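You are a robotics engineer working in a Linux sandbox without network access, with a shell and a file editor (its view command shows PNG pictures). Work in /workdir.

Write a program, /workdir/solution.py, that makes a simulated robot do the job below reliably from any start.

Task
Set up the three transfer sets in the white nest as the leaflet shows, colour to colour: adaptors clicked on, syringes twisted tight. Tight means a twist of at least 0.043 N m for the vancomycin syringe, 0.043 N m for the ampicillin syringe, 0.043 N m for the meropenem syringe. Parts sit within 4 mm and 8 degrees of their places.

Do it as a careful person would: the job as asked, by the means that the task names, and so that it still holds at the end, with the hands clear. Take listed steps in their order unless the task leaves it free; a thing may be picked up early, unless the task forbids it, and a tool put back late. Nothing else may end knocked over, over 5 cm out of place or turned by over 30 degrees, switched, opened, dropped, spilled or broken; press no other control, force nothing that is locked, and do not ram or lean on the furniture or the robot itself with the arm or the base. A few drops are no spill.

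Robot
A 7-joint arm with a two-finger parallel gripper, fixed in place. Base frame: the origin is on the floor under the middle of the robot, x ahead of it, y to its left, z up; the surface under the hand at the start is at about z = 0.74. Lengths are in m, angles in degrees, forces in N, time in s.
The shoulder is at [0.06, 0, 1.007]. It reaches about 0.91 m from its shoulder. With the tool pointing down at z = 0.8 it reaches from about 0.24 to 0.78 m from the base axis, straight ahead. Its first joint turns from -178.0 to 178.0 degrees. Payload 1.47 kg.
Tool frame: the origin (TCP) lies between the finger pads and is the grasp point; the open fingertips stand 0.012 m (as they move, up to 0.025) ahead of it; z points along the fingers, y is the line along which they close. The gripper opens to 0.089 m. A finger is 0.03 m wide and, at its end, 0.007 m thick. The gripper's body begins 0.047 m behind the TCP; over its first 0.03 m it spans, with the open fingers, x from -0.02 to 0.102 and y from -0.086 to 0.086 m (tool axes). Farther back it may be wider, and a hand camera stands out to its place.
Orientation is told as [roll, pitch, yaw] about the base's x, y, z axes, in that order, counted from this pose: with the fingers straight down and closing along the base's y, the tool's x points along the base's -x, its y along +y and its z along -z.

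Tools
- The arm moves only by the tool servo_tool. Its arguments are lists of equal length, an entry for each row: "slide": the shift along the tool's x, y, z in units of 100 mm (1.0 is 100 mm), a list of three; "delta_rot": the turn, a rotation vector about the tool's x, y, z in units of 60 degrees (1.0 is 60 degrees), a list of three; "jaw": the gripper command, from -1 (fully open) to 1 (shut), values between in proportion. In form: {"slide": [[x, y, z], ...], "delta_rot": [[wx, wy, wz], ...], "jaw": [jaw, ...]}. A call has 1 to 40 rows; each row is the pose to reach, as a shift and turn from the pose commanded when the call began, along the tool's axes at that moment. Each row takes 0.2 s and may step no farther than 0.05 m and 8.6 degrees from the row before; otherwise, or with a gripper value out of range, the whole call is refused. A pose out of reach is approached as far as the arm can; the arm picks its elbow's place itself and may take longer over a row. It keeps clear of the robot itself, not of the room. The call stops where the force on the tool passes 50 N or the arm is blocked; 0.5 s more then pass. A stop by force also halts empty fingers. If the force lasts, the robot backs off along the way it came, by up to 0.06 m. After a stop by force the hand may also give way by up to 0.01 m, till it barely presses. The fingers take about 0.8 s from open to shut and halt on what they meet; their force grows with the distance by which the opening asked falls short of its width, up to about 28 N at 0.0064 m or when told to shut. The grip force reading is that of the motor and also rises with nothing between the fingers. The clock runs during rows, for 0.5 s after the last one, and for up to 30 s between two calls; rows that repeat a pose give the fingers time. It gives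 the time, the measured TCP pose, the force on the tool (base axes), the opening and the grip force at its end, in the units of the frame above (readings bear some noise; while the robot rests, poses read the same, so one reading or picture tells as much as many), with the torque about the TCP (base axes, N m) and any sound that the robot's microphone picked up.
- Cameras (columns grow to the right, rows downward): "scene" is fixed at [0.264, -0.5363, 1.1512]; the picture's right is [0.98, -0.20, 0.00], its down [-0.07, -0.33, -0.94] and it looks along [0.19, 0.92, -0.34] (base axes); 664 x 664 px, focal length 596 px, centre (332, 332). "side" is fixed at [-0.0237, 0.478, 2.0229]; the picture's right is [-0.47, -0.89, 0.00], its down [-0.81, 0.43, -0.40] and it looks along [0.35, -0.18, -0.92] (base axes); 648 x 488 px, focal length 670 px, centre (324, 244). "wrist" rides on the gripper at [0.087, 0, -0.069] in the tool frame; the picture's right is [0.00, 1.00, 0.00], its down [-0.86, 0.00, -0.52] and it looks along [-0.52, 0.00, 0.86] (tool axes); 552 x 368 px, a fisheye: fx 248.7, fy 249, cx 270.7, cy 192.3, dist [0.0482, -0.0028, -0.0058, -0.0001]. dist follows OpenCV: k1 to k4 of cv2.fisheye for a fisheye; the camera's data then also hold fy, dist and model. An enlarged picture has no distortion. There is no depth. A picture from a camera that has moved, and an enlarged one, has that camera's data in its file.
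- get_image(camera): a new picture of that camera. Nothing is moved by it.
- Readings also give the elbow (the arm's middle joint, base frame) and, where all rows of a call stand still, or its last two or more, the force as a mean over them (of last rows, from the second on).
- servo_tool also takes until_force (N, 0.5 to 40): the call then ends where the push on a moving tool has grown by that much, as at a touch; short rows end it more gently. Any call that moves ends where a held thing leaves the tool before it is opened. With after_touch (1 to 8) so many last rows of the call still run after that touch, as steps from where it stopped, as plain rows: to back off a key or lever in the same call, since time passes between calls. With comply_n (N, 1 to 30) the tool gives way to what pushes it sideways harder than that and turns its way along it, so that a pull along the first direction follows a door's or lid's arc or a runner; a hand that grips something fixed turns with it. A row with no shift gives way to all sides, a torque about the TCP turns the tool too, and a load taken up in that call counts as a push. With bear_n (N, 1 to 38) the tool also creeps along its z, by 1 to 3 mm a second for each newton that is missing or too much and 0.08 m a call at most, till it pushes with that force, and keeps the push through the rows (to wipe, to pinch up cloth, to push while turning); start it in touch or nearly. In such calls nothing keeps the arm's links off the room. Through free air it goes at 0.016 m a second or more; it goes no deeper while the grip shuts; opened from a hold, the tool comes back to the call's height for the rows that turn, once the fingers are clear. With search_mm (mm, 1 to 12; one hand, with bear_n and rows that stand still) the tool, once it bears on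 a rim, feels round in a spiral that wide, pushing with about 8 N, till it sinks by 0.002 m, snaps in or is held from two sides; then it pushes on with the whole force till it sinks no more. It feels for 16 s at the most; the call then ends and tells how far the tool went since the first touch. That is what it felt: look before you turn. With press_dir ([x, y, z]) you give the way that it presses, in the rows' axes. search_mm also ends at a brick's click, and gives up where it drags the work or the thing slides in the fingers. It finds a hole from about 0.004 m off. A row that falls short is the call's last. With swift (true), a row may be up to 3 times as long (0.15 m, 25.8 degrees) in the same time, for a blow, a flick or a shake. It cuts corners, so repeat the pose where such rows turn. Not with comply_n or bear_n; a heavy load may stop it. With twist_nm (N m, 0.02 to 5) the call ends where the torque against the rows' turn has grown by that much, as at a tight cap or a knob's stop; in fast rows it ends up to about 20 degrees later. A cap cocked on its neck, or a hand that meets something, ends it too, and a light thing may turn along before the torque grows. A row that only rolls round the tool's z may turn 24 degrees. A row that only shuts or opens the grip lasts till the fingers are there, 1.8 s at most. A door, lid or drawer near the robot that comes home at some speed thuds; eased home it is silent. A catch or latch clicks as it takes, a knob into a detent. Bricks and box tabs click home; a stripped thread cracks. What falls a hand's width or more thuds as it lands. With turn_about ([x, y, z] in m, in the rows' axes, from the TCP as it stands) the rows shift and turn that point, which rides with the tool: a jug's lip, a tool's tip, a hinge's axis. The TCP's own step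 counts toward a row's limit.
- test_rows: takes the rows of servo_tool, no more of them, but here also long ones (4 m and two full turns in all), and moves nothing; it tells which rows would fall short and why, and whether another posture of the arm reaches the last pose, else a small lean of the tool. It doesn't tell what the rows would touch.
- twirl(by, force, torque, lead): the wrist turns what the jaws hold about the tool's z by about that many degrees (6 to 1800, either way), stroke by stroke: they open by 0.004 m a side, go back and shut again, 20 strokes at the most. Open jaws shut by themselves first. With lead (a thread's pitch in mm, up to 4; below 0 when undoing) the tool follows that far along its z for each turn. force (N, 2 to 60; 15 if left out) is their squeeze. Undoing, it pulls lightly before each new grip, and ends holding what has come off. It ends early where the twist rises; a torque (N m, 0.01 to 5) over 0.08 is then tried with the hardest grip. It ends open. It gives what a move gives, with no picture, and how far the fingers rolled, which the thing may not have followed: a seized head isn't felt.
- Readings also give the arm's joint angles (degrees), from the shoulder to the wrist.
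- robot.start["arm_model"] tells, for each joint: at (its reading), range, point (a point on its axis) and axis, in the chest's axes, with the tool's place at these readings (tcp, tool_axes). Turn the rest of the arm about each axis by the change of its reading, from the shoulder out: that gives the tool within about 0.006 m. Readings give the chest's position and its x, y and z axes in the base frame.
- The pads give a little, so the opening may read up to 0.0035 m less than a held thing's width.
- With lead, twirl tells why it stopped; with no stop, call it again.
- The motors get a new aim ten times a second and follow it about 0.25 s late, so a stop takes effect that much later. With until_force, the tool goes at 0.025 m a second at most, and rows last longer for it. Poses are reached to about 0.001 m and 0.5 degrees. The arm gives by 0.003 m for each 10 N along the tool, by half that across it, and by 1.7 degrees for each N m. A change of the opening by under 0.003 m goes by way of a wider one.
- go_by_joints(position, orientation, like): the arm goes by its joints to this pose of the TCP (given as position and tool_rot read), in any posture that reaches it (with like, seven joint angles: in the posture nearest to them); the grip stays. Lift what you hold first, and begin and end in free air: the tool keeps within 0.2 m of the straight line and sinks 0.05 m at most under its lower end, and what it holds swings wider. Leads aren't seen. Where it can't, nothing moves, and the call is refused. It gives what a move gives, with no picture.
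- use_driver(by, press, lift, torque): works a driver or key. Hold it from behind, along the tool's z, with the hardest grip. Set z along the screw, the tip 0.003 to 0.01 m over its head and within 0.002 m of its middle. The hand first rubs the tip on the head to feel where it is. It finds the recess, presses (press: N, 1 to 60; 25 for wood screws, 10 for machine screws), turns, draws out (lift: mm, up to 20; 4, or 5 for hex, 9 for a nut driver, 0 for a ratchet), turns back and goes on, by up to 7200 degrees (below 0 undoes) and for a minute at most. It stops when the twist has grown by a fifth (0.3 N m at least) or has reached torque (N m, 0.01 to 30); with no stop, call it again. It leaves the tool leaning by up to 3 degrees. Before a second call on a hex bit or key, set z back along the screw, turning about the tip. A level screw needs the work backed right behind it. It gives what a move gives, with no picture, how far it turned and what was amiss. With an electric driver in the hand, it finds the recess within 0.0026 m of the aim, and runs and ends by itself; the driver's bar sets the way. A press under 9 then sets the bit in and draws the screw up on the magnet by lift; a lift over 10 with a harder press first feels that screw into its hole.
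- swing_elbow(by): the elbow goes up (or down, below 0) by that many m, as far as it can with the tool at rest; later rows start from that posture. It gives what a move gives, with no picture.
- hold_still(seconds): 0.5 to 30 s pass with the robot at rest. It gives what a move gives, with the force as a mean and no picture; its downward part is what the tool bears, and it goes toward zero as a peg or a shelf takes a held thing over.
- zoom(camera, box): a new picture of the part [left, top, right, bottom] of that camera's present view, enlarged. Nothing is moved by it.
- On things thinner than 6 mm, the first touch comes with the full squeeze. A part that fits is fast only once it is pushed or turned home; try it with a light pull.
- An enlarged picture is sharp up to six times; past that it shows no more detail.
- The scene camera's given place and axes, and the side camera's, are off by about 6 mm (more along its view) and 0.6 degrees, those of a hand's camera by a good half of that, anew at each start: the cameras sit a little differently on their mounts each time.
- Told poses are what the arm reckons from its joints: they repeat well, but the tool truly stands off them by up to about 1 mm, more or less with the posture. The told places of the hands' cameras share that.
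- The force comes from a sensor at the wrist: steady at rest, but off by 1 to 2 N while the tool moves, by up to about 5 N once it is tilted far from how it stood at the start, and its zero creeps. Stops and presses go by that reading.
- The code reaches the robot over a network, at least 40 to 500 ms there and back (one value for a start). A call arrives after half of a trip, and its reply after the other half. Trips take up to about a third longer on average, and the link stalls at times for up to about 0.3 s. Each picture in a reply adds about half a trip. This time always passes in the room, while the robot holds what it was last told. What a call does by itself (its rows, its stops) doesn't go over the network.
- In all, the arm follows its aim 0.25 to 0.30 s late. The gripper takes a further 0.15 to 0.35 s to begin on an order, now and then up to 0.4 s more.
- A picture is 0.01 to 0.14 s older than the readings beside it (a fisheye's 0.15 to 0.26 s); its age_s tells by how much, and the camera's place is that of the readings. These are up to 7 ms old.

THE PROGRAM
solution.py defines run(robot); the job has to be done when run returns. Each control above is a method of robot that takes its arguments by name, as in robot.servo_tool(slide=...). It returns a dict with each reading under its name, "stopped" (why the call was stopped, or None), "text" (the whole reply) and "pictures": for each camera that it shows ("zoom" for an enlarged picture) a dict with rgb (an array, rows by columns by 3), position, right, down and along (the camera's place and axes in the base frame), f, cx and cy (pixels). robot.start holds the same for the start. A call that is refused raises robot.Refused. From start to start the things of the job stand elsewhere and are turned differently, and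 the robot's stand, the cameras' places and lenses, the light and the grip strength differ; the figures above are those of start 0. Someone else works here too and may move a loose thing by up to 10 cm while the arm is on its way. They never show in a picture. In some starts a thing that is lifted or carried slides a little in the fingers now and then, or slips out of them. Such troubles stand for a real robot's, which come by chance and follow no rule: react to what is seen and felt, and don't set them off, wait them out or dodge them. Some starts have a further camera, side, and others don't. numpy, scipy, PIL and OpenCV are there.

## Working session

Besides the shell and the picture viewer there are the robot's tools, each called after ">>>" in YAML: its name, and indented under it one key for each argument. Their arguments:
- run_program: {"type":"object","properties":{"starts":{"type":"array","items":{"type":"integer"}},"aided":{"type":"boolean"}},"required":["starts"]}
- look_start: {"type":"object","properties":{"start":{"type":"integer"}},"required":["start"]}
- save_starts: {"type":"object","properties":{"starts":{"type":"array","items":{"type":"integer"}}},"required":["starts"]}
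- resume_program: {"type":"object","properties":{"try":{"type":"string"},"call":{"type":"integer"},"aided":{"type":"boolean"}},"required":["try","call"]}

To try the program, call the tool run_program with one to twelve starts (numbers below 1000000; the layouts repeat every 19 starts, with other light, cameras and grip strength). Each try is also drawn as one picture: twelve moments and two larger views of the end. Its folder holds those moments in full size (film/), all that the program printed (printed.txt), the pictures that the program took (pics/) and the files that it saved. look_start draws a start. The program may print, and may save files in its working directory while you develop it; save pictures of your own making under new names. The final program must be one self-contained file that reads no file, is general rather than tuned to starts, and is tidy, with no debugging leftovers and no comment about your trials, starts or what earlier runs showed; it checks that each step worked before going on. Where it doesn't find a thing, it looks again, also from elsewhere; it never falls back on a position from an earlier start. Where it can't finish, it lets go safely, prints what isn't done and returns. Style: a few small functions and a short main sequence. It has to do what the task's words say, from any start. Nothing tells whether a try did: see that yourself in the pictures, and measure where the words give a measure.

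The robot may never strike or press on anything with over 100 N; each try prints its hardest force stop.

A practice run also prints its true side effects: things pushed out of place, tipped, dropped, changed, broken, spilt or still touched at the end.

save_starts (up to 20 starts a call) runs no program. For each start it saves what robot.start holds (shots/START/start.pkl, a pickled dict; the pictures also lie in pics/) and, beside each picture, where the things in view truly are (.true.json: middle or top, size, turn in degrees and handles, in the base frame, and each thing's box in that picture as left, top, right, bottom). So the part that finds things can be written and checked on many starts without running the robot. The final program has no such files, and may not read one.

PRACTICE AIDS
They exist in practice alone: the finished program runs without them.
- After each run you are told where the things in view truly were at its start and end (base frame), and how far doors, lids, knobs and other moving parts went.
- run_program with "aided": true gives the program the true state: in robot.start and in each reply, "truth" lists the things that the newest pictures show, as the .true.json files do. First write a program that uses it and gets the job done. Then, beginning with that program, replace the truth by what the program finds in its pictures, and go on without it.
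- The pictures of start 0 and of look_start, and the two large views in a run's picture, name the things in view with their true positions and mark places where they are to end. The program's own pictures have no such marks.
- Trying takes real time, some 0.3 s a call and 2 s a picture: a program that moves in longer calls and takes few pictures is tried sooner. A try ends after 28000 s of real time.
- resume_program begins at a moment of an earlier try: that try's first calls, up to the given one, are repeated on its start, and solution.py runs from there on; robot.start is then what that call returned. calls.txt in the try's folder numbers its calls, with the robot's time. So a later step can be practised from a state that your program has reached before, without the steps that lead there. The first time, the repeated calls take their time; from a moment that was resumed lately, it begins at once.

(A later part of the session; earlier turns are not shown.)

```bash
cd /workdir; wc -l src/*; cat dev/build.sh; cat src/a_head* src/b_find*
```

```text
  136 src/a_head.py
  289 src/b_find.py
  258 src/c_fit.py
  127 src/d_arm.py
  271 src/e_plan.py
  163 src/f_look.py
  315 src/g_job.py
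   60 src/z_debug.py
 1619 total
cd /workdir; cat src/[a-z]_*.py > solution.py; python3 -c "import solution"
"""Sets up three transfer sets (vial, adaptor, syringe) in the nest, colour to colour.

Lengths are in metres and angles in degrees, except in the shape tables, which are in millimetres.
A part's pose is a 4 x 4 matrix with its origin at the part's foot and its z along the part's axis.
"""
import collections
import itertools

import cv2
import numpy as np
from scipy.optimize import least_squares
from scipy.spatial.transform import Rotation

MM = 0.001
UP = np.array([0.0, 0.0, 1.0])
TABLE = 0.740
SHOULDER = np.array([0.06, 0.0, 0.0])
COLOURS = ("blue", "green", "red")
KINDS = ("vial", "adaptor", "syringe")
RANDOM = np.random.default_rng(0)

# Outlines of the round parts as (height, radius), from the foot up.
PROFILE = {
    "vial": [(0, 19), (2, 21), (51, 21), (60, 10), (63.9, 8), (64, 10), (73, 10)],
    "adaptor": [(0, 14.5), (14, 14.5), (17, 12), (17.1, 7.5), (29, 7.5), (29.1, 3.9), (37, 3.9)],
    "syringe": [(0, 6.8), (8, 6.8), (13, 10.5), (100, 10.5), (100.1, 4), (111.9, 4), (112, 10.5), (114, 10.5)],
}

# Cylinders (from, to, radius) that enclose the parts.
CYLINDERS = {"vial": [(0, 57, 21), (0, 73, 11)], "adaptor": [(0, 17, 14.5), (0, 37, 8)],
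             "syringe": [(0, 114, 11), (97, 100, 21)]}


class Trouble(Exception):
    """A step did not work out."""


# ---------------------------------------------------------------- geometry

def unit(v):
    return v / (np.linalg.norm(v, axis=-1, keepdims=True) + 1e-12)


def pose(position=(0, 0, 0), **turns):
    """A pose from a position and turns about its own axes, such as pose(p, z=90, y=10)."""
    matrix = np.eye(4)
    matrix[:3, 3] = position
    for axis, angle in turns.items():
        matrix[:3, :3] = matrix[:3, :3] @ Rotation.from_euler(axis, angle, degrees=True).as_matrix()
    return matrix


def apply(matrix, points):
    return points @ np.swapaxes(matrix[..., :3, :3], -1, -2) + matrix[..., None, :3, 3]


def shifted(matrix, shift):
    return pose(shift) @ matrix


def between(start, end, count):
    """Poses in equal steps from one pose to another, the last of them at the end."""
    turn = Rotation.from_matrix(end[:3, :3] @ start[:3, :3].T)
    poses = [shifted(start, (end - start)[:3, 3] * (i + 1) / count) for i in range(count)]
    for i, matrix in enumerate(poses):
        matrix[:3, :3] = (turn ** ((i + 1) / count)).as_matrix() @ matrix[:3, :3]
    return poses


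def heading(angle):
    angle = np.radians(angle)
    return np.stack([np.cos(angle), np.sin(angle), 0 * angle], -1)


def bearing(v):
    return np.degrees(np.arctan2(v[..., 1], v[..., 0]))


def lean(matrix):
    return np.degrees(np.arccos(np.clip(matrix[2, 2], -1, 1)))


def pitch(matrix):
    """How far a pose's z is turned about the y axis."""
    return np.degrees(np.arctan2(matrix[0, 2], matrix[2, 2]))


def grid(*axes):
    return np.stack(np.meshgrid(*axes, indexing="ij"), -1).reshape(-1, len(axes)).astype(float)


def ring(radius, height, angles):
    return radius * heading(np.array(angles, float)) + height * UP


def ramp(value, low, high):
    return np.clip((value - low) / (high - low), 0, 1)


def length(kind):
    return PROFILE[kind][-1][0] * MM


def centre(kind, where):
    return where[:3, 3] + length(kind) / 2 * where[:3, 2]


def apart(kind, first, second):
    """How far a part's foot or top moves from one pose to another."""
    ends = np.array([0 * UP, length(kind) * UP])
    return np.linalg.norm(apply(first, ends) - apply(second, ends), axis=1).max()


def lowest(kind, foot, axis):
    """The height of a part's lowest point."""
    height, radius = np.array(PROFILE[kind]).T * MM
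    rise = axis[..., 2:]
    return foot[..., 2] + (height * rise - radius * np.sqrt(np.abs(1 - rise ** 2))).min(-1)


def hand_boxes(opening):
    """The hand as boxes (low corner, high corner) in the tool frame, in millimetres."""
    half = opening / MM / 2
    tip = np.interp(half, [10, 21, 33, 44.5], [25, 22.5, 18.5, 12])
    boxes = []
    for x, y0, y1, z0, z1 in [(15, half, half + 7, tip - 15, tip), (15, half, half + 13, tip - 38, tip - 15),
                              (17, half + 4, half + 24, tip - 50, tip - 32), (25, half + 10, half + 42, tip - 80, tip - 50)]:
        boxes += [((-x, y0, z0), (x, y1, z1)), ((-x, -y1, z0), (x, -y0, z1))]
    return boxes + [((-26, -53, -85), (26, 53, -47)), ((-58, -20, -130), (-30, 20, -85)), ((-38, -50, -150), (38, 50, -85)),
                    ((76, -15, -95), (108, 15, -61)), ((35, -6, -125), (80, 6, -90)), ((-50, -50, -300), (50, 50, -150))]


def box_points(low, high, step):
    points = grid(*map(np.linspace, low, high, np.ceil(np.subtract(high, low) / step).astype(int) + 1))
    return points[(np.isclose(points, low) | np.isclose(points, high)).any(1)] * MM


# ---------------------------------------------------------------- pictures

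BOARD, BRIGHT, DARK, CREAM, SEEN, OWN = 3, 4, 5, 6, 7, 8


class View:
    """One picture: its camera, maps of its colours, and where the hand hides the scene."""

    def __init__(self, picture, white, mount, tool=None, opening=None):
        self.camera = {key: value for key, value in picture.items() if key != "rgb"}
        self.axes = np.array([picture["right"], picture["down"], picture["along"]])
        self.eye, self.mount, self.tool = np.array(picture["position"]), mount, tool
        self.rgb = cv2.GaussianBlur((picture["rgb"] / white).astype(np.float32), (0, 0), 0.6)
        red, green, blue = np.log(self.rgb + 0.1).transpose(2, 0, 1)
        a, b, light = red - green, blue - green, np.log(self.rgb.mean(2) + 0.01)
        glare = 0.25 * ramp(light, -0.05, 0.1) * ramp(b - a, 0.2, 0.35) * (b > 0)
        seen = self.unhidden(opening, light < -0.8)
        maps = [ramp(b + glare, 0.14, 0.26) * ramp(b + 0.5 * a + glare, 0.07, 0.14) * ramp(a, 0.15, 0.05),
                ramp(np.minimum(-a, -b), 0.1, 0.26), ramp(a, 0.2, 0.5),
                ramp(np.hypot(a + 0.24, b - 0.16), 0.17, 0.09), ramp(light, 0.03, 0.25), ramp(light, -0.15, -0.45),
                ramp(a - b, 0.03, 0.07) * ramp(np.hypot(a, b), 0.2, 0.14) * ramp(light, -0.1, 0.1), seen]
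        self.maps = np.dstack([(255 * m * seen).astype(np.uint8) for m in maps])

    def project(self, points):
        """Pixel columns and rows of points; the mount corrects the camera's given place."""
        turn = Rotation.from_rotvec(self.mount[3:]).as_matrix() @ self.axes
        v = points @ turn.T.astype(points.dtype) + (self.mount[:3] - turn @ self.eye).astype(points.dtype)
        x, y, z, c = v[..., 0], v[..., 1], v[..., 2], self.camera
        if c.get("model") == "fisheye":
            across = np.sqrt(x * x + y * y) + 1e-9
            angle = np.minimum(np.arctan2(across, z), 1.5)
            square, k = angle * angle, c["dist"]
            scale = angle * (1 + square * (k[0] + square * (k[1] + square * (k[2] + square * k[3])))) / across
        else:
            scale = 1 / np.maximum(z, 0.005)
        return np.stack([c["cx"] - 0.5 + c["f"] * scale * x, c["cy"] - 0.5 + c.get("fy", c["f"]) * scale * y], -1)

    def unhidden(self, opening, black):
        seen = np.zeros(black.shape, np.uint8)
        seen[2:-2, 2:-2] = 1
        inside = seen.copy()
        if self.camera.get("model") == "fisheye":
            rows, columns = np.indices(seen.shape)
            seen[np.hypot(columns - self.camera["cx"], rows - self.camera["cy"]) > 265] = 0
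        if self.tool is not None:
            margin = 1.5 if self.mount.any() else 4
            for i, (low, high) in enumerate(hand_boxes(opening)[:9]):
                points = apply(self.tool, box_points(np.array(low) - margin, np.array(high) + margin, 15))
                cv2.fillConvexPoly(inside if i < 8 else seen, cv2.convexHull(self.project(points).astype(np.int32)), 0)
        return seen & (inside | (cv2.dilate(black.astype(np.uint8), np.ones((5, 5), np.uint8)) == 0))

    def without_cloths(self):
        """Leave out patches of colour that are far too large for a part."""
        for colour in range(3):
            patch = (self.maps[..., colour] > 60).astype(np.uint8)
            patch = cv2.morphologyEx(cv2.medianBlur(patch, 7), cv2.MORPH_OPEN, np.ones((29, 29), np.uint8))
            self.maps[cv2.dilate(patch, np.ones((25, 25), np.uint8)) > 0, colour] = 0
        return self

    def without(self, things, channels=slice(None)):
        """Leave out what is covered by things, each given by its points."""
        cover = np.zeros(self.maps.shape[:2], np.uint8)
        for points in things:
            cv2.fillConvexPoly(cover, cv2.convexHull(self.project(points).clip(-9999, 9999).astype(np.int32)), 1)
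        self.maps[cover > 0, channels] = 0
        return self

    def pixels(self, points):
        """Indices of the pixels that show these points; points out of view land on the unseen border."""
        height, width = self.maps.shape[:2]
        at = self.project(points.astype(np.float32)) + 0.5
        return np.clip(at[..., 1], 0, height - 1).astype(int), np.clip(at[..., 0], 0, width - 1).astype(int)


def table_colour(pictures):
    middles = [p["rgb"][len(p["rgb"]) // 8:, 120:-120][::4, ::4].reshape(-1, 3) for p in pictures]
    pixels = np.concatenate(middles)
    return np.median(pixels[pixels.mean(1) > 0.6 * np.median(pixels.mean(1))], 0)


# ---------------------------------------------------------------- finding things by their colours

ANY, SIDE, TOP = 0, 1, 2
FAN, ROUND, FLANKS = (-50, -25, 0, 25, 50), range(0, 360, 60), (-90, 90)
HOLES = np.array([(-75, 6, 31), (0, 6, 31), (75, 6, 31)])
SLEEVES = np.array([(-75, 72, 46), (0, 72, 46), (75, 72, 46)])


def leaflet_face(across, up):
    """Points of the leaflet's sloping front, by their place across it and their height."""
    points = grid(across, [0], up)
    return points + np.outer(points[:, 2], [0, 0.505, 0]) - [0, 96.5, 0]


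# What a thing looks like: (points, map, weight, from where they show). A negative weight expects
# the colour to be absent. On round parts, x points toward the camera.
MARKS = {
    "vial": [(ring(7.5, 73, ROUND), OWN, 0.35, TOP), (ring(10, 68, FAN), OWN, 0.3, SIDE), (ring(21, 40, FAN), OWN, 0.5, SIDE),
             (ring(17, 55, FAN), OWN, -0.3, ANY), (ring(15, 70, (-90, 90, -120, 120)), OWN, -0.3, ANY),
             (ring(21, 20, FAN), OWN, -0.2, SIDE), (ring(27, 40, FLANKS), OWN, -0.2, ANY)],
    "adaptor": [(ring(11.5, 16, (-90, -45, 0, 45, 90)), OWN, 0.5, TOP), (ring(14, 8, (-65, -30, 0, 30, 65)), OWN, 0.5, SIDE),
                (ring(3, 29, ROUND), OWN, -0.4, TOP), (ring(20, 8, FLANKS), OWN, -0.3, ANY), (ring(19, -3, FAN), OWN, -0.3, ANY),
                (ring(2, 30, ROUND), DARK, -0.1, ANY)],
    "syringe": [(ring(10.5, 78, FAN), OWN, 0.45, SIDE), (ring(10.5, 86, FAN), OWN, 0.35, SIDE), (ring(16, 82, FLANKS), OWN, -0.4, ANY),
                (ring(10.5, 60, FAN), OWN, -0.3, SIDE), (ring(5, 113, ROUND), OWN, -0.3, ANY), (ring(5, 113, ROUND), BRIGHT, 0.3, TOP),
                (ring(4, 18, ROUND), DARK, 0.25, SIDE), (ring(17, 18, FLANKS), DARK, -0.2, SIDE)],
    "nest": [(grid([x - 26, x - 13, x, x + 13, x + 26], [-33, -23], [31]), i, 0.4, ANY) for i, x in enumerate(HOLES[:, 0])]
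            + [(grid([x - 25, x, x + 25], [-43, -14], [31]), i, -0.3, ANY) for i, x in enumerate(HOLES[:, 0])]
            + [(grid([-105, -37, 37, 105], [-12, 10, 32], [31]), BRIGHT, 0.2, ANY)],
    "board": [(grid(range(-100, 101, 25), [-80, -40, 0, 40, 92], [6]), BOARD, 0.8, ANY), (grid([-100, 100], [-92], [6]), BOARD, 0.2, ANY),
              (grid([-115, 115], range(-90, 61, 30), [3]), BOARD, -0.5, ANY), (grid(range(-90, 91, 30), [-108, 108], [3]), BOARD, -0.5, ANY),
              (grid(range(-50, 51, 10), [-91], [6]), BOARD, -0.15, ANY)],
    "leaflet": [(leaflet_face([-202, 202], range(15, 260, 30)), CREAM, 0.5, ANY), (leaflet_face(range(-180, 181, 40), [6, 130]), CREAM, 0.5, ANY),
                (leaflet_face([-219, 219], range(60, 260, 30)), CREAM, -0.5, ANY),
                (grid(range(-180, 181, 40), [-105], [0]), CREAM, -0.5, ANY)],
}
ANCHOR = {"vial": 69, "adaptor": 9, "syringe": 82}


def agreement(kind, colour, guesses, views):
    """How well each guess (origin, then axis of a part or x direction of a flat thing) suits the views."""
    points = (np.concatenate([m[0] for m in MARKS[kind]]) * MM).astype(np.float32)
    channel, weight, facing = np.concatenate([[(c, w / len(p), f)] * len(p) for p, c, w, f in MARKS[kind]]).T
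    channel = np.where(channel == OWN, colour, channel).astype(int)
    origin, axis = guesses[:, :3], unit(guesses[:, 3:])
    total, possible = 0, 0
    for view in views:
        if kind in KINDS:
            ray = unit(view.eye - origin - ANCHOR[kind] * MM * axis)
            end_on = (ray * axis).sum(1)
            front = unit(ray - end_on[:, None] * axis)
            frame = np.stack([front, np.cross(axis, front), axis], 1)
            shows = np.stack([1 + 0 * end_on, ramp(np.abs(end_on), 0.96, 0.8), ramp(end_on, 0, 0.5)], 1)[:, facing.astype(int)]
        else:
            frame, shows = np.stack([axis, np.cross(UP, axis), UP + 0 * axis], 1), 1
        rows, columns = view.pixels(origin[:, None] + points @ frame)
        total += (view.maps[rows, columns, channel] * shows) @ weight
        possible += (view.maps[rows, columns, SEEN] * shows) @ np.maximum(weight, 0)
    return total / (possible + 25 * len(views))


def best_guess(score, guesses, spread, starts=5):
    """The best of the guesses after a random climb from each of the few most promising ones."""
    if not len(guesses):
        return -1, None
    values = np.concatenate([score(guesses[i:i + 1500]) for i in range(0, len(guesses), 1500)])
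    found = []
    for _ in range(starts):
        guess = guesses[values.argmax()]
        values[(np.abs(guesses - guess) / (spread + 1e-3)).max(1) < 3] = -9
        for step in range(8):
            tries = guess + RANDOM.normal(size=(60, 6)) * spread * 0.8 ** step
            guess = tries[np.argsort(score(tries))[-6:]].mean(0)
        found.append((score(guess[None])[0], guess))
    return max(found, key=lambda pair: pair[0])


def colour_shares(points, views):
    """For each point and map, the share of the views that show that colour at or beside the point."""
    total = np.zeros((len(points), SEEN + 1), np.float32)
    for view in views:
        rows, columns = view.pixels(points)
        total += cv2.dilate(view.maps, np.ones((5, 5), np.uint8))[rows, columns]
    return total / (total[:, SEEN:] + 25 * len(views))


def table_points(step):
    points = grid(np.arange(-0.9, 1.1, step), np.arange(-1, 1, step), [TABLE])
    distance = np.linalg.norm((points - SHOULDER)[:, :2], axis=1)
    return points[(distance > 0.22) & (distance < 1.02)]


def pairs(first, second):
    return np.hstack([np.repeat(first, len(second), 0), np.tile(second, (len(first), 1))])


def find_fixture(kind, views, beside=None):
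    """The pose of the nest, the board or the leaflet, or None; `beside` is the pose of a neighbour."""
    channel, spot, step = {"nest": (1, (0, -28, 31), 0.008), "board": (BOARD, (0, 0, 6), 0.025),
                           "leaflet": (CREAM, leaflet_face([0], [130])[0], 0.035)}[kind]
    points = table_points(step)
    if beside is not None:
        points = points[np.linalg.norm(points - beside[:3, 3], axis=1) < 0.55]
    shares = colour_shares(points + spot[2] * MM * UP, views)[:, channel]
    guesses = pairs(points[shares > 0.35], heading(np.arange(0, 360, 10.0)))
    guesses[:, :3] -= spot[1] * MM * np.cross(UP, guesses[:, 3:])
    if kind == "leaflet":
        guesses = guesses[(np.cross(UP, guesses[:, 3:]) * unit(guesses[:, :3] * [1, 1, 0])).sum(1) > 0]
    spread = np.array([step / 2, step / 2, 0, 0.07, 0.07, 0])
    value, guess = best_guess(lambda g: agreement(kind, 0, g, views), guesses, spread, 8)
    print(kind, round(float(value), 2))  # DEBUG
    return pose(guess[:3], z=bearing(guess[3:])) if value > 0.25 else None


def part_pose(foot, axis):
    matrix = pose(foot)
    matrix[:3, :3] = Rotation.align_vectors([axis], [UP])[0].as_matrix()
    return matrix


def by_foot(kind, guesses):
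    """Guesses given by a part's coloured spot and its axis, as foot and axis."""
    axis = unit(guesses[:, 3:])
    return np.hstack([guesses[:, :3] - ANCHOR[kind] * MM * axis, axis])


def find_part(kind, colour, spots, views, nest, doubts):
    """The score and pose of the part that best explains one of these coloured spots.

    It has to rest on the table or on the nest, and counts less at a place where it was sought in vain.
    """
    def afloat(guesses):
        height = lowest(kind, guesses[:, :3], guesses[:, 3:]) - TABLE
        on_nest = fixture_distance("nest", nest, guesses[:, :3] * [1, 1, 0] + TABLE * UP) < 0.01
        return np.maximum.reduce([-0.004 - height, height - 0.01 - 0.025 * on_nest, 0 * height])

    def score(guesses):
        doubt = sum(0.3 * (np.linalg.norm(guesses[:, :3] - spot, axis=1) < 0.02) for spot in doubts)
        guesses = by_foot(kind, guesses)
        return agreement(kind, colour, guesses, views) - 30 * afloat(guesses) - 0.08 * ramp(guesses[:, 5], 1, 0.7) - doubt

    tipped = [np.sin(tilt) * heading(np.arange(0, 360, 20.0)) + np.cos(tilt) * UP for tilt in np.radians([30, 60, 90] + [115] * (kind == "adaptor"))]
    found = []
    for axes in (UP[None], np.concatenate(tipped)):
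        guesses = pairs(spots, axes)
        guesses = guesses[afloat(by_foot(kind, guesses)) < 0.001]
        guesses = RANDOM.permutation(guesses)[:12000]
        found.append(best_guess(score, guesses, np.array([0.003] * 3 + [0.12 if len(axes) > 1 else 0.04] * 3), 3))
    value, guess = max(found, key=lambda pair: pair[0])
    if guess is not None and unit(guess[3:])[2] > 0.99:
        guess[3:] = UP
    return value, None if guess is None else part_pose(*by_foot(kind, guess[None]).reshape(2, 3))


def explain(keys, spots, views, nest, doubts):
    """The total score and the poses of the parts that together best explain spots of their colour."""
    best = 0, {}
    options = [find_part(*key, spots, views, nest, doubts[key]) + (key,) for key in keys]
    for value, where, key in sorted(options, key=lambda option: -option[0]):
        if value > 0.1 and best[0] < 0.55 * len(keys):
            print(*key, round(float(value), 2), len(spots))  # DEBUG
            others, left = [other for other in keys if other != key], spots[part_distance(key[0], where, spots) > 0.015]
            total, found = explain(others, left, views, nest, doubts)
            best = max(best, (total + value, found | {key: where}), key=lambda pair: pair[0])
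    return best


def find_parts(wanted, views, free, nest, doubts):
    """Poses of the wanted (kind, colour) parts; `free` tells which points are not in known things."""
    for view, colour in itertools.product(views, range(3)):
        view.without([apply(nest, grid(HOLES[colour, 0] + [-33, 33], [-38, -18], [31]) * MM)], colour)
    floor = table_points(0.006)
    floor = floor[colour_shares(floor, views)[:, SEEN] > 0.6]
    layers = [floor + height * UP for height in np.arange(0.008, 0.11, 0.006)]
    points = np.concatenate(layers)
    shares = np.concatenate([colour_shares(layer, views)[:, :3] for layer in layers])
    found = {}
    for colour in range(3):
        spots = points[shares[:, colour] > 0.25]
        found |= explain([key for key in wanted if key[1] == colour], spots[free(spots)], views, nest, doubts)[1]
    return found


def part_distance(kind, where, points):
    """How far points are outside a part."""
    local = apply(np.linalg.inv(where), points)
    return np.minimum.reduce([cylinder_distance(local, *cylinder) for cylinder in np.array(CYLINDERS[kind]) * MM])


def cylinder_distance(local, low, high, radius):
    across = np.hypot(local[..., 0], local[..., 1]) - radius
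    along = np.abs(local[..., 2] - (low + high) / 2) - (high - low) / 2
    return np.hypot(np.maximum(across, 0), np.maximum(along, 0)) + np.minimum(np.maximum(across, along), 0)


def fixture_distance(kind, where, points):
    """How far points are outside the nest, the board with its rings and sleeves, or the leaflet."""
    local = apply(np.linalg.inv(where), points)
    x, y, z = np.moveaxis(local / MM, -1, 0)
    if kind == "nest":
        return np.maximum.reduce([np.abs(x) - 115, np.abs(y) - 42, z - 31]) * MM
    if kind == "leaflet":
        return np.maximum.reduce([np.abs(x) - 210, 0.451 * z - 0.893 * (y + 96.5), y - 97, z - 265]) * MM
    column = np.abs(np.abs(x) - 37.5) - 37.5
    return np.minimum.reduce([np.maximum.reduce([np.abs(x) - 107.5, np.abs(y) - 100, z - 6]),
                              np.maximum(np.hypot(column, y - 72) - 14, z - 46),
                              np.maximum(np.abs(np.hypot(column, y) - 24) - 2, z - 12)]) * MM
```

```bash
cd /workdir; cat src/c_fit* src/d_arm*
```

```text
# ---------------------------------------------------------------- measuring things by their edges

# Edges of the round parts: circles as (height, radius) and flanks as (from, to, radius).
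CIRCLES = {"vial": [(72.1, 10.1), (73.3, 4.5), (64.6, 10.1), (47.8, 21.1), (34.6, 21)],
           "adaptor": [(0.6, 14.5), (14.2, 14.5), (16.5, 7.6), (28.3, 7.5), (36, 3.8)],
           "syringe": [(113.7, 10.7), (95.4, 10.7), (73.2, 10.6)]}
FLANK_LINES = {"vial": [(64, 73, 10), (10, 47, 21)],
               "adaptor": [(0, 14, 14.6), (17, 29, 7.5)],
               "syringe": [(14, 96, 10.5)]}
FLANGE = 99.3

# Circles (height, radius) on the parts that have the set's colour, and circles that have no colour.
COLOURED = {"vial": [(73.2, 7), (68.5, 10.2)], "adaptor": [(4, 14.7), (10, 14.7), (17.2, 10.5)],
            "syringe": [(77, 10.7), (92, 10.7)]}
PLAIN = {"vial": [(73.2, 2.5), (61, 13.5)], "adaptor": [(23, 7.7), (29.2, 5.7), (33, 4.1), (37.2, 2)],
         "syringe": [(114.2, 7), (60, 10.7)]}


def circle(centre, radius):
    angles = np.linspace(0, 360, int(3 * radius) + 8, endpoint=False)
    return np.hstack([ring(radius, 0, angles) + centre, heading(angles + 90)])


def circles(table):
    return [circle(height * UP, radius) for height, radius in table]


def line(start, end):
    start, end = np.array(start, float), np.array(end, float)
    points = np.linspace(start, end, int(np.linalg.norm(end - start) / 2) + 2)[1:-1]
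    return np.hstack([points, 0 * points + unit(end - start)])


def rectangle(centre, length, width):
    corners = np.array([(-1, -1, 0), (1, -1, 0), (1, 1, 0), (-1, 1, 0)]) * [length / 2, width / 2, 0] + centre
    return [line(corners[i - 1], corners[i]) for i in range(4)]


FIXED_EDGES = {
    "nest": [circle(hole, 21.7) for hole in HOLES] + rectangle((0, 0, 31), 223.8, 78)
            + [edge for x in HOLES[:, 0] for edge in rectangle((x, -28, 31), 62.2, 15.8)],
    "shut fingers": [line((12, side * y0, z0), (12, side * y1, z1)) for side in (-1, 1) for y0, z0, y1, z1 in
                     [(6.33, 9, 6.33, 26), (12.32, -6, 12.32, 8), (6.5, 8.7, 12.5, 8.7), (1, 26.8, 6, 26.8)]],
}


def shown(kind, where, view, curves):
    """The points of a thing's curves that a view shows, and their tangents, in the thing's frame."""
    curves = np.concatenate(curves)
    if kind in KINDS:
        eye = apply(np.linalg.inv(where), view.eye[None])[0] / MM
        ray = curves[:, None, :3] + unit(eye - curves[:, :3])[:, None] * np.arange(2, 90, 1.5)[:, None]
        inside = np.hypot(ray[..., 0], ray[..., 1]) < np.interp(ray[..., 2], *np.array(PROFILE[kind]).T, 0, 0) - 0.3
        if kind == "syringe":
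            inside |= (np.abs(ray - 98.2 * UP) < [18, 10.5, 1]).all(-1)
        curves = curves[~inside.any(1)]
    if kind != "shut fingers":
        curves = curves[view.maps[view.pixels(apply(where, curves[:, :3] * MM)) + (SEEN,)] > 0]
    return curves[:, :3] * MM, curves[:, 3:]


def outline(kind, where, view, flange):
    """A thing's edge points in its own frame, their pixels, and the pixel steps for a metre across the edges."""
    if kind in KINDS:
        eye = apply(np.linalg.inv(where), view.eye[None])[0] / MM
        curves = circles(CIRCLES[kind]) + rectangle(FLANGE * UP, 36.3, 21.3) * (flange and kind == "syringe")
        for low, high, radius in FLANK_LINES[kind]:
            graze = np.degrees(np.arccos(min(radius / np.hypot(*eye[:2]), 1)))
            curves += [line(p + low * UP, p + high * UP) for p in ring(radius, 0, bearing(eye) + np.array([graze, -graze]))]
    local, tangent = shown(kind, where, view, curves if kind in KINDS else FIXED_EDGES[kind])
    points = apply(where, local)
    at = view.project(points)
    normal = unit(view.project(apply(where, local + 0.1 * MM * tangent)) - at)[:, ::-1] * [1, -1]
    return local, at, normal * view.camera["f"] / np.linalg.norm(points - view.eye, axis=1)[:, None]


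def contrast(view, spots, step):
    """How much the picture changes over these spots, from a step before them to a step after."""
    if not len(spots):
        return spots[..., 0]
    before, after = (cv2.remap(view.rgb, (spots + way * step).astype(np.float32), None, cv2.INTER_LINEAR,
                               borderMode=cv2.BORDER_REPLICATE) for way in (-1, 1))
    change = (after - before) / (0.4 + (after + before).mean(2, keepdims=True) / 2)
    return np.linalg.norm(3 * change - 2.4 * change.mean(2, keepdims=True), axis=2)


def match_edges(kind, where, view, reach, flange=True):
    """For each edge point: the strongest edge in the picture within `reach` across it."""
    local, at, across = outline(kind, where, view, flange)
    offsets = np.linspace(-reach, reach, 41)
    strength = contrast(view, at[:, None] + across[:, None] * offsets[:, None], 1.2 * unit(across)[:, None])
    best = (strength * np.exp(-(offsets / reach) ** 2)).argmax(1)
    weight = ramp(strength[np.arange(len(best)), best] - strength.min(1), 0.025, 0.15)
    return local, at + across * offsets[best, None], across / (across ** 2).sum(1, keepdims=True), weight


def edge_votes(kind, where, views):
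    """For each edge point: near 1 if the picture changes across it and not along it, about 0 by chance."""
    votes = []
    for view in views:
        _, at, across = outline(kind, where, view, True)
        along = across[:, None, ::-1] * [1, -1]
        spots = at[:, None] + along * np.linspace(-0.6, 0.6, 5)[:, None] * MM
        over, beside = ((contrast(view, spots, 0.45 * MM * step) ** 2).mean(1) for step in (across[:, None], along))
        votes.append((over - beside) / (over + beside + 0.03 ** 2))
    return np.concatenate(votes)


def edge_support(kind, where, views):
    votes = edge_votes(kind, where, views)
    return votes.sum() / (max(len(votes), 90 * len(views)) + 10)


def colour_support(kind, colour, where, views):
    """The lesser of two shares: of a part's coloured points, and of its plain points, that look so."""
    shares = []
    for table, wanted in ((COLOURED, 255), (PLAIN, 0)):
        points = [apply(where, shown(kind, where, view, circles(table[kind]))[0]) for view in views]
        values = np.concatenate([view.maps[view.pixels(p) + (colour,)] for view, p in zip(views, points)])
        shares.append(1 - np.abs(values / 255 - wanted / 255).sum() / (len(values) + 6))
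    return min(shares)


def support(key, where, views):
    """How well the edges and the colours in the views bear out a part at this pose."""
    return edge_support(key[0], where, views) * ramp(colour_support(*key, where, views), 0.15, 0.35)


def fit(kind, where, views, freedom, about=None, flange=True, hand=None):
    """The pose that lays a thing's outline on the edges in the views.

    `freedom` tells how far it may shift along (mm) and turn about the axes of the frame `about`.
    With `hand`, views of the shut fingers, the camera's mount is corrected too; as the views then
    disagree at first, the thing is sought in each of them alone.
    """
    about = where if about is None else about
    scale = np.concatenate([np.array(freedom[:3]) * MM, np.radians(freedom[3:])])

    def sights(x):
        change = pose(x[:3] * scale[:3])
        change[:3, :3] = Rotation.from_rotvec(x[3:6] * scale[3:]).as_matrix()
        now = about @ change @ np.linalg.inv(about) @ where
        if hand:
            views[0].mount[:] = x[6:] * np.repeat([0.003, 0.006], 3)
        fingers = [("shut fingers", view.tool, view) for view in hand] if hand and reach < 0.0028 else []
        return [(kind, now, view) for view in views] + fingers

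    def misses(x):
        return np.concatenate([((view.project(apply(now, local)) - target) * across).sum(1)
                               for (_, now, view), (local, target, across, _) in zip(sights(x), matches)])

    x = np.zeros(12 if hand else 6)
    matches = hand and [match_edges(kind, seek_nest(where, [view], (9, 17), 5), view, MM) for view in views]
    for reach in np.array([8, 6, 4] * (kind == "nest") + [3, 2.5, 2, 1.5, 1, 1]) * MM:
        if not hand or reach < 0.005:
            matches = [match_edges(*sight, reach, flange) for sight in sights(x)]
        weight = np.concatenate([m[3] for m in matches])
        for _ in range(2):
            trust = np.sqrt(weight / (1 + (misses(x) / (0.3 * reach)) ** 2)) / (0.8 * MM)
            x = least_squares(lambda y: np.concatenate([misses(y) * trust, y]), x, max_nfev=3).x
    return sights(x)[0][1]


def seek_nest(rough, views, distances, rise=0):
    """The best fit of the nest from a rough pose and from poses at these distances (mm) round it."""
    shifts = np.concatenate([[0 * UP]] + [ring(distance, 0, ROUND) for distance in distances]) * MM
    fits = [fit("nest", rough @ pose(shift), views, (distances[0], distances[0], rise, 0, 0, distances[0] / 3)) for shift in shifts]
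    return max(fits, key=lambda where: edge_votes("nest", where, views).sum())


def with_flange(where, views):
    """A syringe's pose, turned so that its x lies along the finger flange."""
    def strength(turned):
        matches = [match_edges("syringe", turned, view, 0.8 * MM) for view in views]
        return np.concatenate([weight[local[:, 2] == FLANGE * MM] for local, _, _, weight in matches] + [[0]]).mean()

    return max((where @ pose(z=angle) for angle in range(0, 180, 5)), key=strength)


def refit(key, starts, views, freedom, about=None):
    """The best of the fits from several starting poses, and its support."""
    fits = [fit(key[0], start, views, freedom, start @ pose(ANCHOR[key[0]] * MM * UP) if about is None else about)
            for start in starts]
    return max(((where, support(key, where, views)) for where in fits), key=lambda pair: pair[1])


def grain(view, point):
    """The picture's gradients near a point as complex numbers: the angle doubled, the size 1 on a clean edge."""
    gradient = cv2.Sobel(view.rgb, -1, 1, 0) + 1j * cv2.Sobel(view.rgb, -1, 0, 1)
    square, power = (gradient ** 2).sum(2), (np.abs(gradient) ** 2).sum(2)
    pixels = MM * view.camera["f"] / np.linalg.norm(point - view.eye)
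    blurred = cv2.GaussianBlur(np.dstack([square.real, square.imag, power]), (0, 0), 1.2 * pixels)
    return (blurred[..., 0] + 1j * blurred[..., 1]) / (blurred[..., 2] + 0.02 / pixels ** 2) * (view.maps[..., SEEN] > 0)


def flank_agreement(kind, guesses, views, grains):
    """How well the flanks of each guess (foot, axis) run along edges in the views."""
    low, high, radius = np.array(FLANK_LINES[kind][kind == "vial"]) * MM
    middle = guesses[:, None, :3] + np.linspace(low, high, 9)[:, None] * guesses[:, None, 3:]
    total = 0
    for (view, field), side in itertools.product(zip(views, grains), (-radius, radius)):
        flank = middle + side * unit(np.cross(guesses[:, 3:], view.eye - guesses[:, :3]))[:, None]
        way = unit(view.project(flank[:, -1]) - view.project(flank[:, 0])) @ [1, -1j]
        total -= (field[view.pixels(flank)].mean(1) * way ** 2).real
    return total / (2 * len(views))


def measure_part(key, rough, views, attempts=16):
    """A part's exact pose from close views, and its support; the search widens until the part is found."""
    kind, height = key[0], ANCHOR[key[0]] * MM
    grains = [grain(view, anchor(kind, rough)) for view in views]

    def score(guesses):
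        return agreement(*key, by_foot(kind, guesses), views) + 0.7 * flank_agreement(kind, by_foot(kind, guesses), views, grains)

    best, spread = (rough, -1), np.repeat([0.002, 0.05], 3)
    for attempt in range(attempts):
        guess = np.concatenate([anchor(kind, rough), rough[:3, 2]])
        if attempt:
            guesses = guess + RANDOM.normal(size=(4500, 6)) * spread * min(attempt, 6)
            if attempt % 2 == 0:
                guesses[:, 3:] = unit(RANDOM.normal(size=(4500, 3)))
                guesses[:, :3] += RANDOM.random((4500, 1)) * (kind == "vial") * 0.03 * (guesses[:, 3:] - rough[:3, 2])
            guess = best_guess(score, guesses, spread, 4)[1]
            guess += RANDOM.normal(size=6) * spread * (attempt // 4) / 2
        if attempt % 4 == 1 and unit(guess[3:])[2] > 0.9:
            guess[3:] = UP
        start = part_pose(*by_foot(kind, guess[None]).reshape(2, 3))
        start = fit(kind, start, views, (4, 4, 4, 10, 10, 0), start @ pose(height * UP), flange=False)
        if kind == "syringe":
            start = with_flange(start, views)
        either_way = [start, start @ pose(15 * MM * UP, x=180)] if kind == "adaptor" and lean(start) > 30 else [start]
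        best = max(best, refit(key, either_way, views, (3, 3, 3, 8, 8, 8 * (kind == "syringe"))), key=lambda pair: pair[1])
        if best[1] > (0.72 if attempt < 3 else 0.62):
            break
    return best


def measure_held(key, tool, held, views):
    """A held part's pose in the tool's frame: as before, unless it has slid or swung between the pads.

    A slide does not show where the camera looks along the part.
    """
    where, slant, spin = tool @ held, pitch(held), 2 * (key[0] == "syringe")
    middle, pads = (tool @ pose(point, y=slant) for point in (centre(key[0], held), 0.012 * UP))
    side_on = abs(unit(views[0].eye - middle[:3, 3]) @ where[:3, 2]) < 0.95
    sliding, swinging = (0.2, 0.3, 3 * side_on, 0.5, 0.4, spin), (1, 0.3, 0.7 * side_on, 0.5, 4, spin)
    slid = [where @ pose(slide * MM * UP) for slide in (range(-21, 16, 3) if side_on else [0])]
    swung = [pivot @ pose(y=turn) @ np.linalg.inv(pivot) @ where for pivot in (middle, pads) for turn in range(-40, 41, 5)]
    best, backing = refit(key, [where], views, sliding, middle)
    for starts, freedom, gain in ((slid, sliding, 0.05), (swung, swinging, 0.15)):
        if backing < 0.78:
            other, value = refit(key, starts, views, freedom, middle)
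            if value > backing + gain:
                best, backing = refit(key, [other], views, freedom, middle)
    print("   in hand", round(backing, 2), ((best - where)[:3, 3] / MM).round(1), round(pitch(np.linalg.inv(tool) @ best) - slant, 1))  # DEBUG
    return np.linalg.inv(tool) @ best if backing > 0.35 else held

# ---------------------------------------------------------------- the arm

FINGERS_DOWN = np.diag([-1.0, 1.0, -1.0])
POLE = np.array([-0.103, 0.173])

# The part of each joint's range that is planned with; the robot's own pole limits the first.
JOINT_LIMITS = np.array([(-170, 108), (-110, 112), (-1, 1), (30, 172), (-170, 170), (-88, 165), (-158, 158)])
FULL_OPENING = 0.0887


class Arm:
    """The robot's controls, its last readings and a model of its joints."""

    def __init__(self, robot):
        self.robot, self.jaw = robot, -1.0
        self.note(robot.start)
        model, chest = robot.start["arm_model"], np.array(robot.start["chest position"])
        self.zero, self.points, self.axes = np.array(model["at"]), model["point"] + chest, unit(np.array(model["axis"]))
        self.zero_tool = pose(model["tcp"] + chest)
        self.zero_tool[:3, :3] = np.array(model["tool_axes"]).T
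        self.lens = apply(np.linalg.inv(self.tool), np.array([robot.start["pictures"]["wrist"]["position"]]))
        self.missed = []
        self.rest()
        self.free_force = self.force

    def note(self, reply):
        self.reply, self.opening, self.resting = reply, reply["gripper_width"], False
        self.tool = pose(reply["position"])
        self.tool[:3, :3] = Rotation.from_euler("xyz", reply["tool_rot"], degrees=True).as_matrix() @ FINGERS_DOWN
        self.joints, self.force, self.moment = (np.array(reply[key]) for key in ("joint angles", "force", "moment"))
        return reply

    def rest(self):
        """Come to rest, so that a picture and the readings belong together."""
        if not self.resting:
            self.note(self.robot.hold_still(seconds=0.5))
            self.resting = True

    def forward(self, joints):
        """Tool poses, and the points and axes of the joints, for rows of joint angles."""
        chain, points, axes = np.tile(np.eye(4), (len(joints), 1, 1)), [], []
        for point, axis, angle in zip(self.points, self.axes, np.radians(joints - self.zero).T):
            points.append(chain[:, :3, :3] @ point + chain[:, :3, 3])
            axes.append(chain[:, :3, :3] @ axis)
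            chain[:, :3, :3] = chain[:, :3, :3] @ Rotation.from_rotvec(np.outer(angle, axis)).as_matrix()
            chain[:, :3, 3] = points[-1] - chain[:, :3, :3] @ point
        return chain @ self.zero_tool, np.stack(points, 1), np.stack(axes, 1)

    def solve(self, goals):
        """Joint angles with the elbow up for tool poses, and which of the poses are well within reach."""
        joints = np.tile([0.0, 15, 0, 100, 0, 65, 0], (len(goals), 1))
        joints[:, 0] = bearing(goals[:, :3, 3] - 0.2 * goals[:, :3, 2] - SHOULDER)
        joints[:, 6] = (joints[:, 0] - bearing(goals[:, :3, 1]) + 90) % 360 - 180
        used = [0, 1, 3, 4, 5, 6]
        for _ in range(25):
            tools, points, axes = self.forward(joints)
            turn = Rotation.from_matrix(goals[:, :3, :3] @ np.swapaxes(tools[:, :3, :3], 1, 2)).as_rotvec()
            error = np.hstack([goals[:, :3, 3] - tools[:, :3, 3], 0.3 * turn])
            jacobian = np.concatenate([np.cross(axes, tools[:, None, :3, 3] - points), 0.3 * axes], 2)[:, used]
            step = np.linalg.solve(jacobian @ np.swapaxes(jacobian, 1, 2) + 1e-4 * np.eye(6), jacobian @ error[..., None])[..., 0]
            joints[:, used] += np.degrees(step / np.maximum(1, np.abs(step).max(1, keepdims=True) / 0.4))
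        joints[:, 6] = (joints[:, 6] + 180) % 360 - 180
        within = ((joints >= JOINT_LIMITS[:, 0]) & (joints <= JOINT_LIMITS[:, 1])).all(1)
        for missed in self.missed:
            within &= np.abs((goals - missed) * np.outer([1, 1, 0.3, 0], [0.2, 0.2, 0.2, 1])).max((1, 2)) > 0.025
        return joints, within & (np.linalg.norm(error, axis=1) < MM)

    def follow(self, goals, **options):
        """Run through tool poses, one row each."""
        steps = np.linalg.inv(self.tool) @ np.array(goals)
        return self.note(self.robot.servo_tool(
            slide=(steps[:, :3, 3] / 0.1).tolist(), jaw=[self.jaw] * len(steps),
            delta_rot=(Rotation.from_matrix(steps[:, :3, :3]).as_rotvec(degrees=True) / 60).tolist(), **options))

    def move(self, goal, step=0.02, **options):
        """Go straight to a tool pose."""
        angle = np.degrees(Rotation.from_matrix(goal[:3, :3] @ self.tool[:3, :3].T).magnitude())
        count = int(min(max(np.linalg.norm((goal - self.tool)[:3, 3]) / step, angle / 7), 38)) + 1
        return self.follow(between(self.tool, goal, count) + [goal], **options)

    def settle(self, goal):
        """Go to a tool pose and correct what is left of the way."""
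        for _ in range(4):
            self.move(goal)
            if np.linalg.norm(goal[:3, 3] - self.tool[:3, 3]) < 0.6 * MM:
                break

    def swing(self, goal, joints, splits=3):
        """Go by the joints to a tool pose; a way that is refused is taken in halves, and at last in a straight line."""
        angles = Rotation.from_matrix(goal[:3, :3] @ FINGERS_DOWN).as_euler("xyz", degrees=True)
        try:
            self.note(self.robot.go_by_joints(position=goal[:3, 3].tolist(), orientation=angles.tolist(), like=joints.tolist()))
        except self.robot.Refused:
            if splits:
                halfway = (self.joints + joints) / 2
                self.swing(self.forward(halfway[None])[0][0], halfway, splits - 1)
                self.swing(goal, joints, splits - 1)
            else:
                self.move(goal)
        if np.linalg.norm(goal[:3, 3] - self.tool[:3, 3]) > 0.01:
            self.missed += [goal] * (not self.reply["stopped"])
            raise Trouble(f"the arm did not arrive ({self.reply['stopped'] or 'out of reach'})")

    def grip(self, opening):
        jaw = float(np.clip(1 - 2 * opening / FULL_OPENING, -1, 1))
        if jaw != self.jaw:
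            self.jaw = jaw
            self.follow([self.tool])
            if abs(self.opening - opening) > 0.002:
                self.rest()

    def press(self, goals, force, sink=0.001, **options):
        """Run through tool poses while pressing down on a thing that may sink by about so much.

        The loaded arm gives upward and outward, so the press is aimed a little inward.
        """
        reach = (self.tool[:3, 3] - SHOULDER) * [1, 1, 0]
        give = (0.2 * unit(reach) + (1.5 * np.linalg.norm(reach) - 0.15) * UP) * MM
        way = -unit(force * give + sink * UP)
        return self.follow(goals, bear_n=float(np.clip(force - self.free_force @ way, 1, 30)),
                           press_dir=(self.tool[:3, :3].T @ way).tolist(), **options)

    def unload(self):
        """Give way until the hand barely presses."""
        if (self.force - self.free_force)[2] > 3:
            self.press([self.tool] * 8, 1, 0)
```

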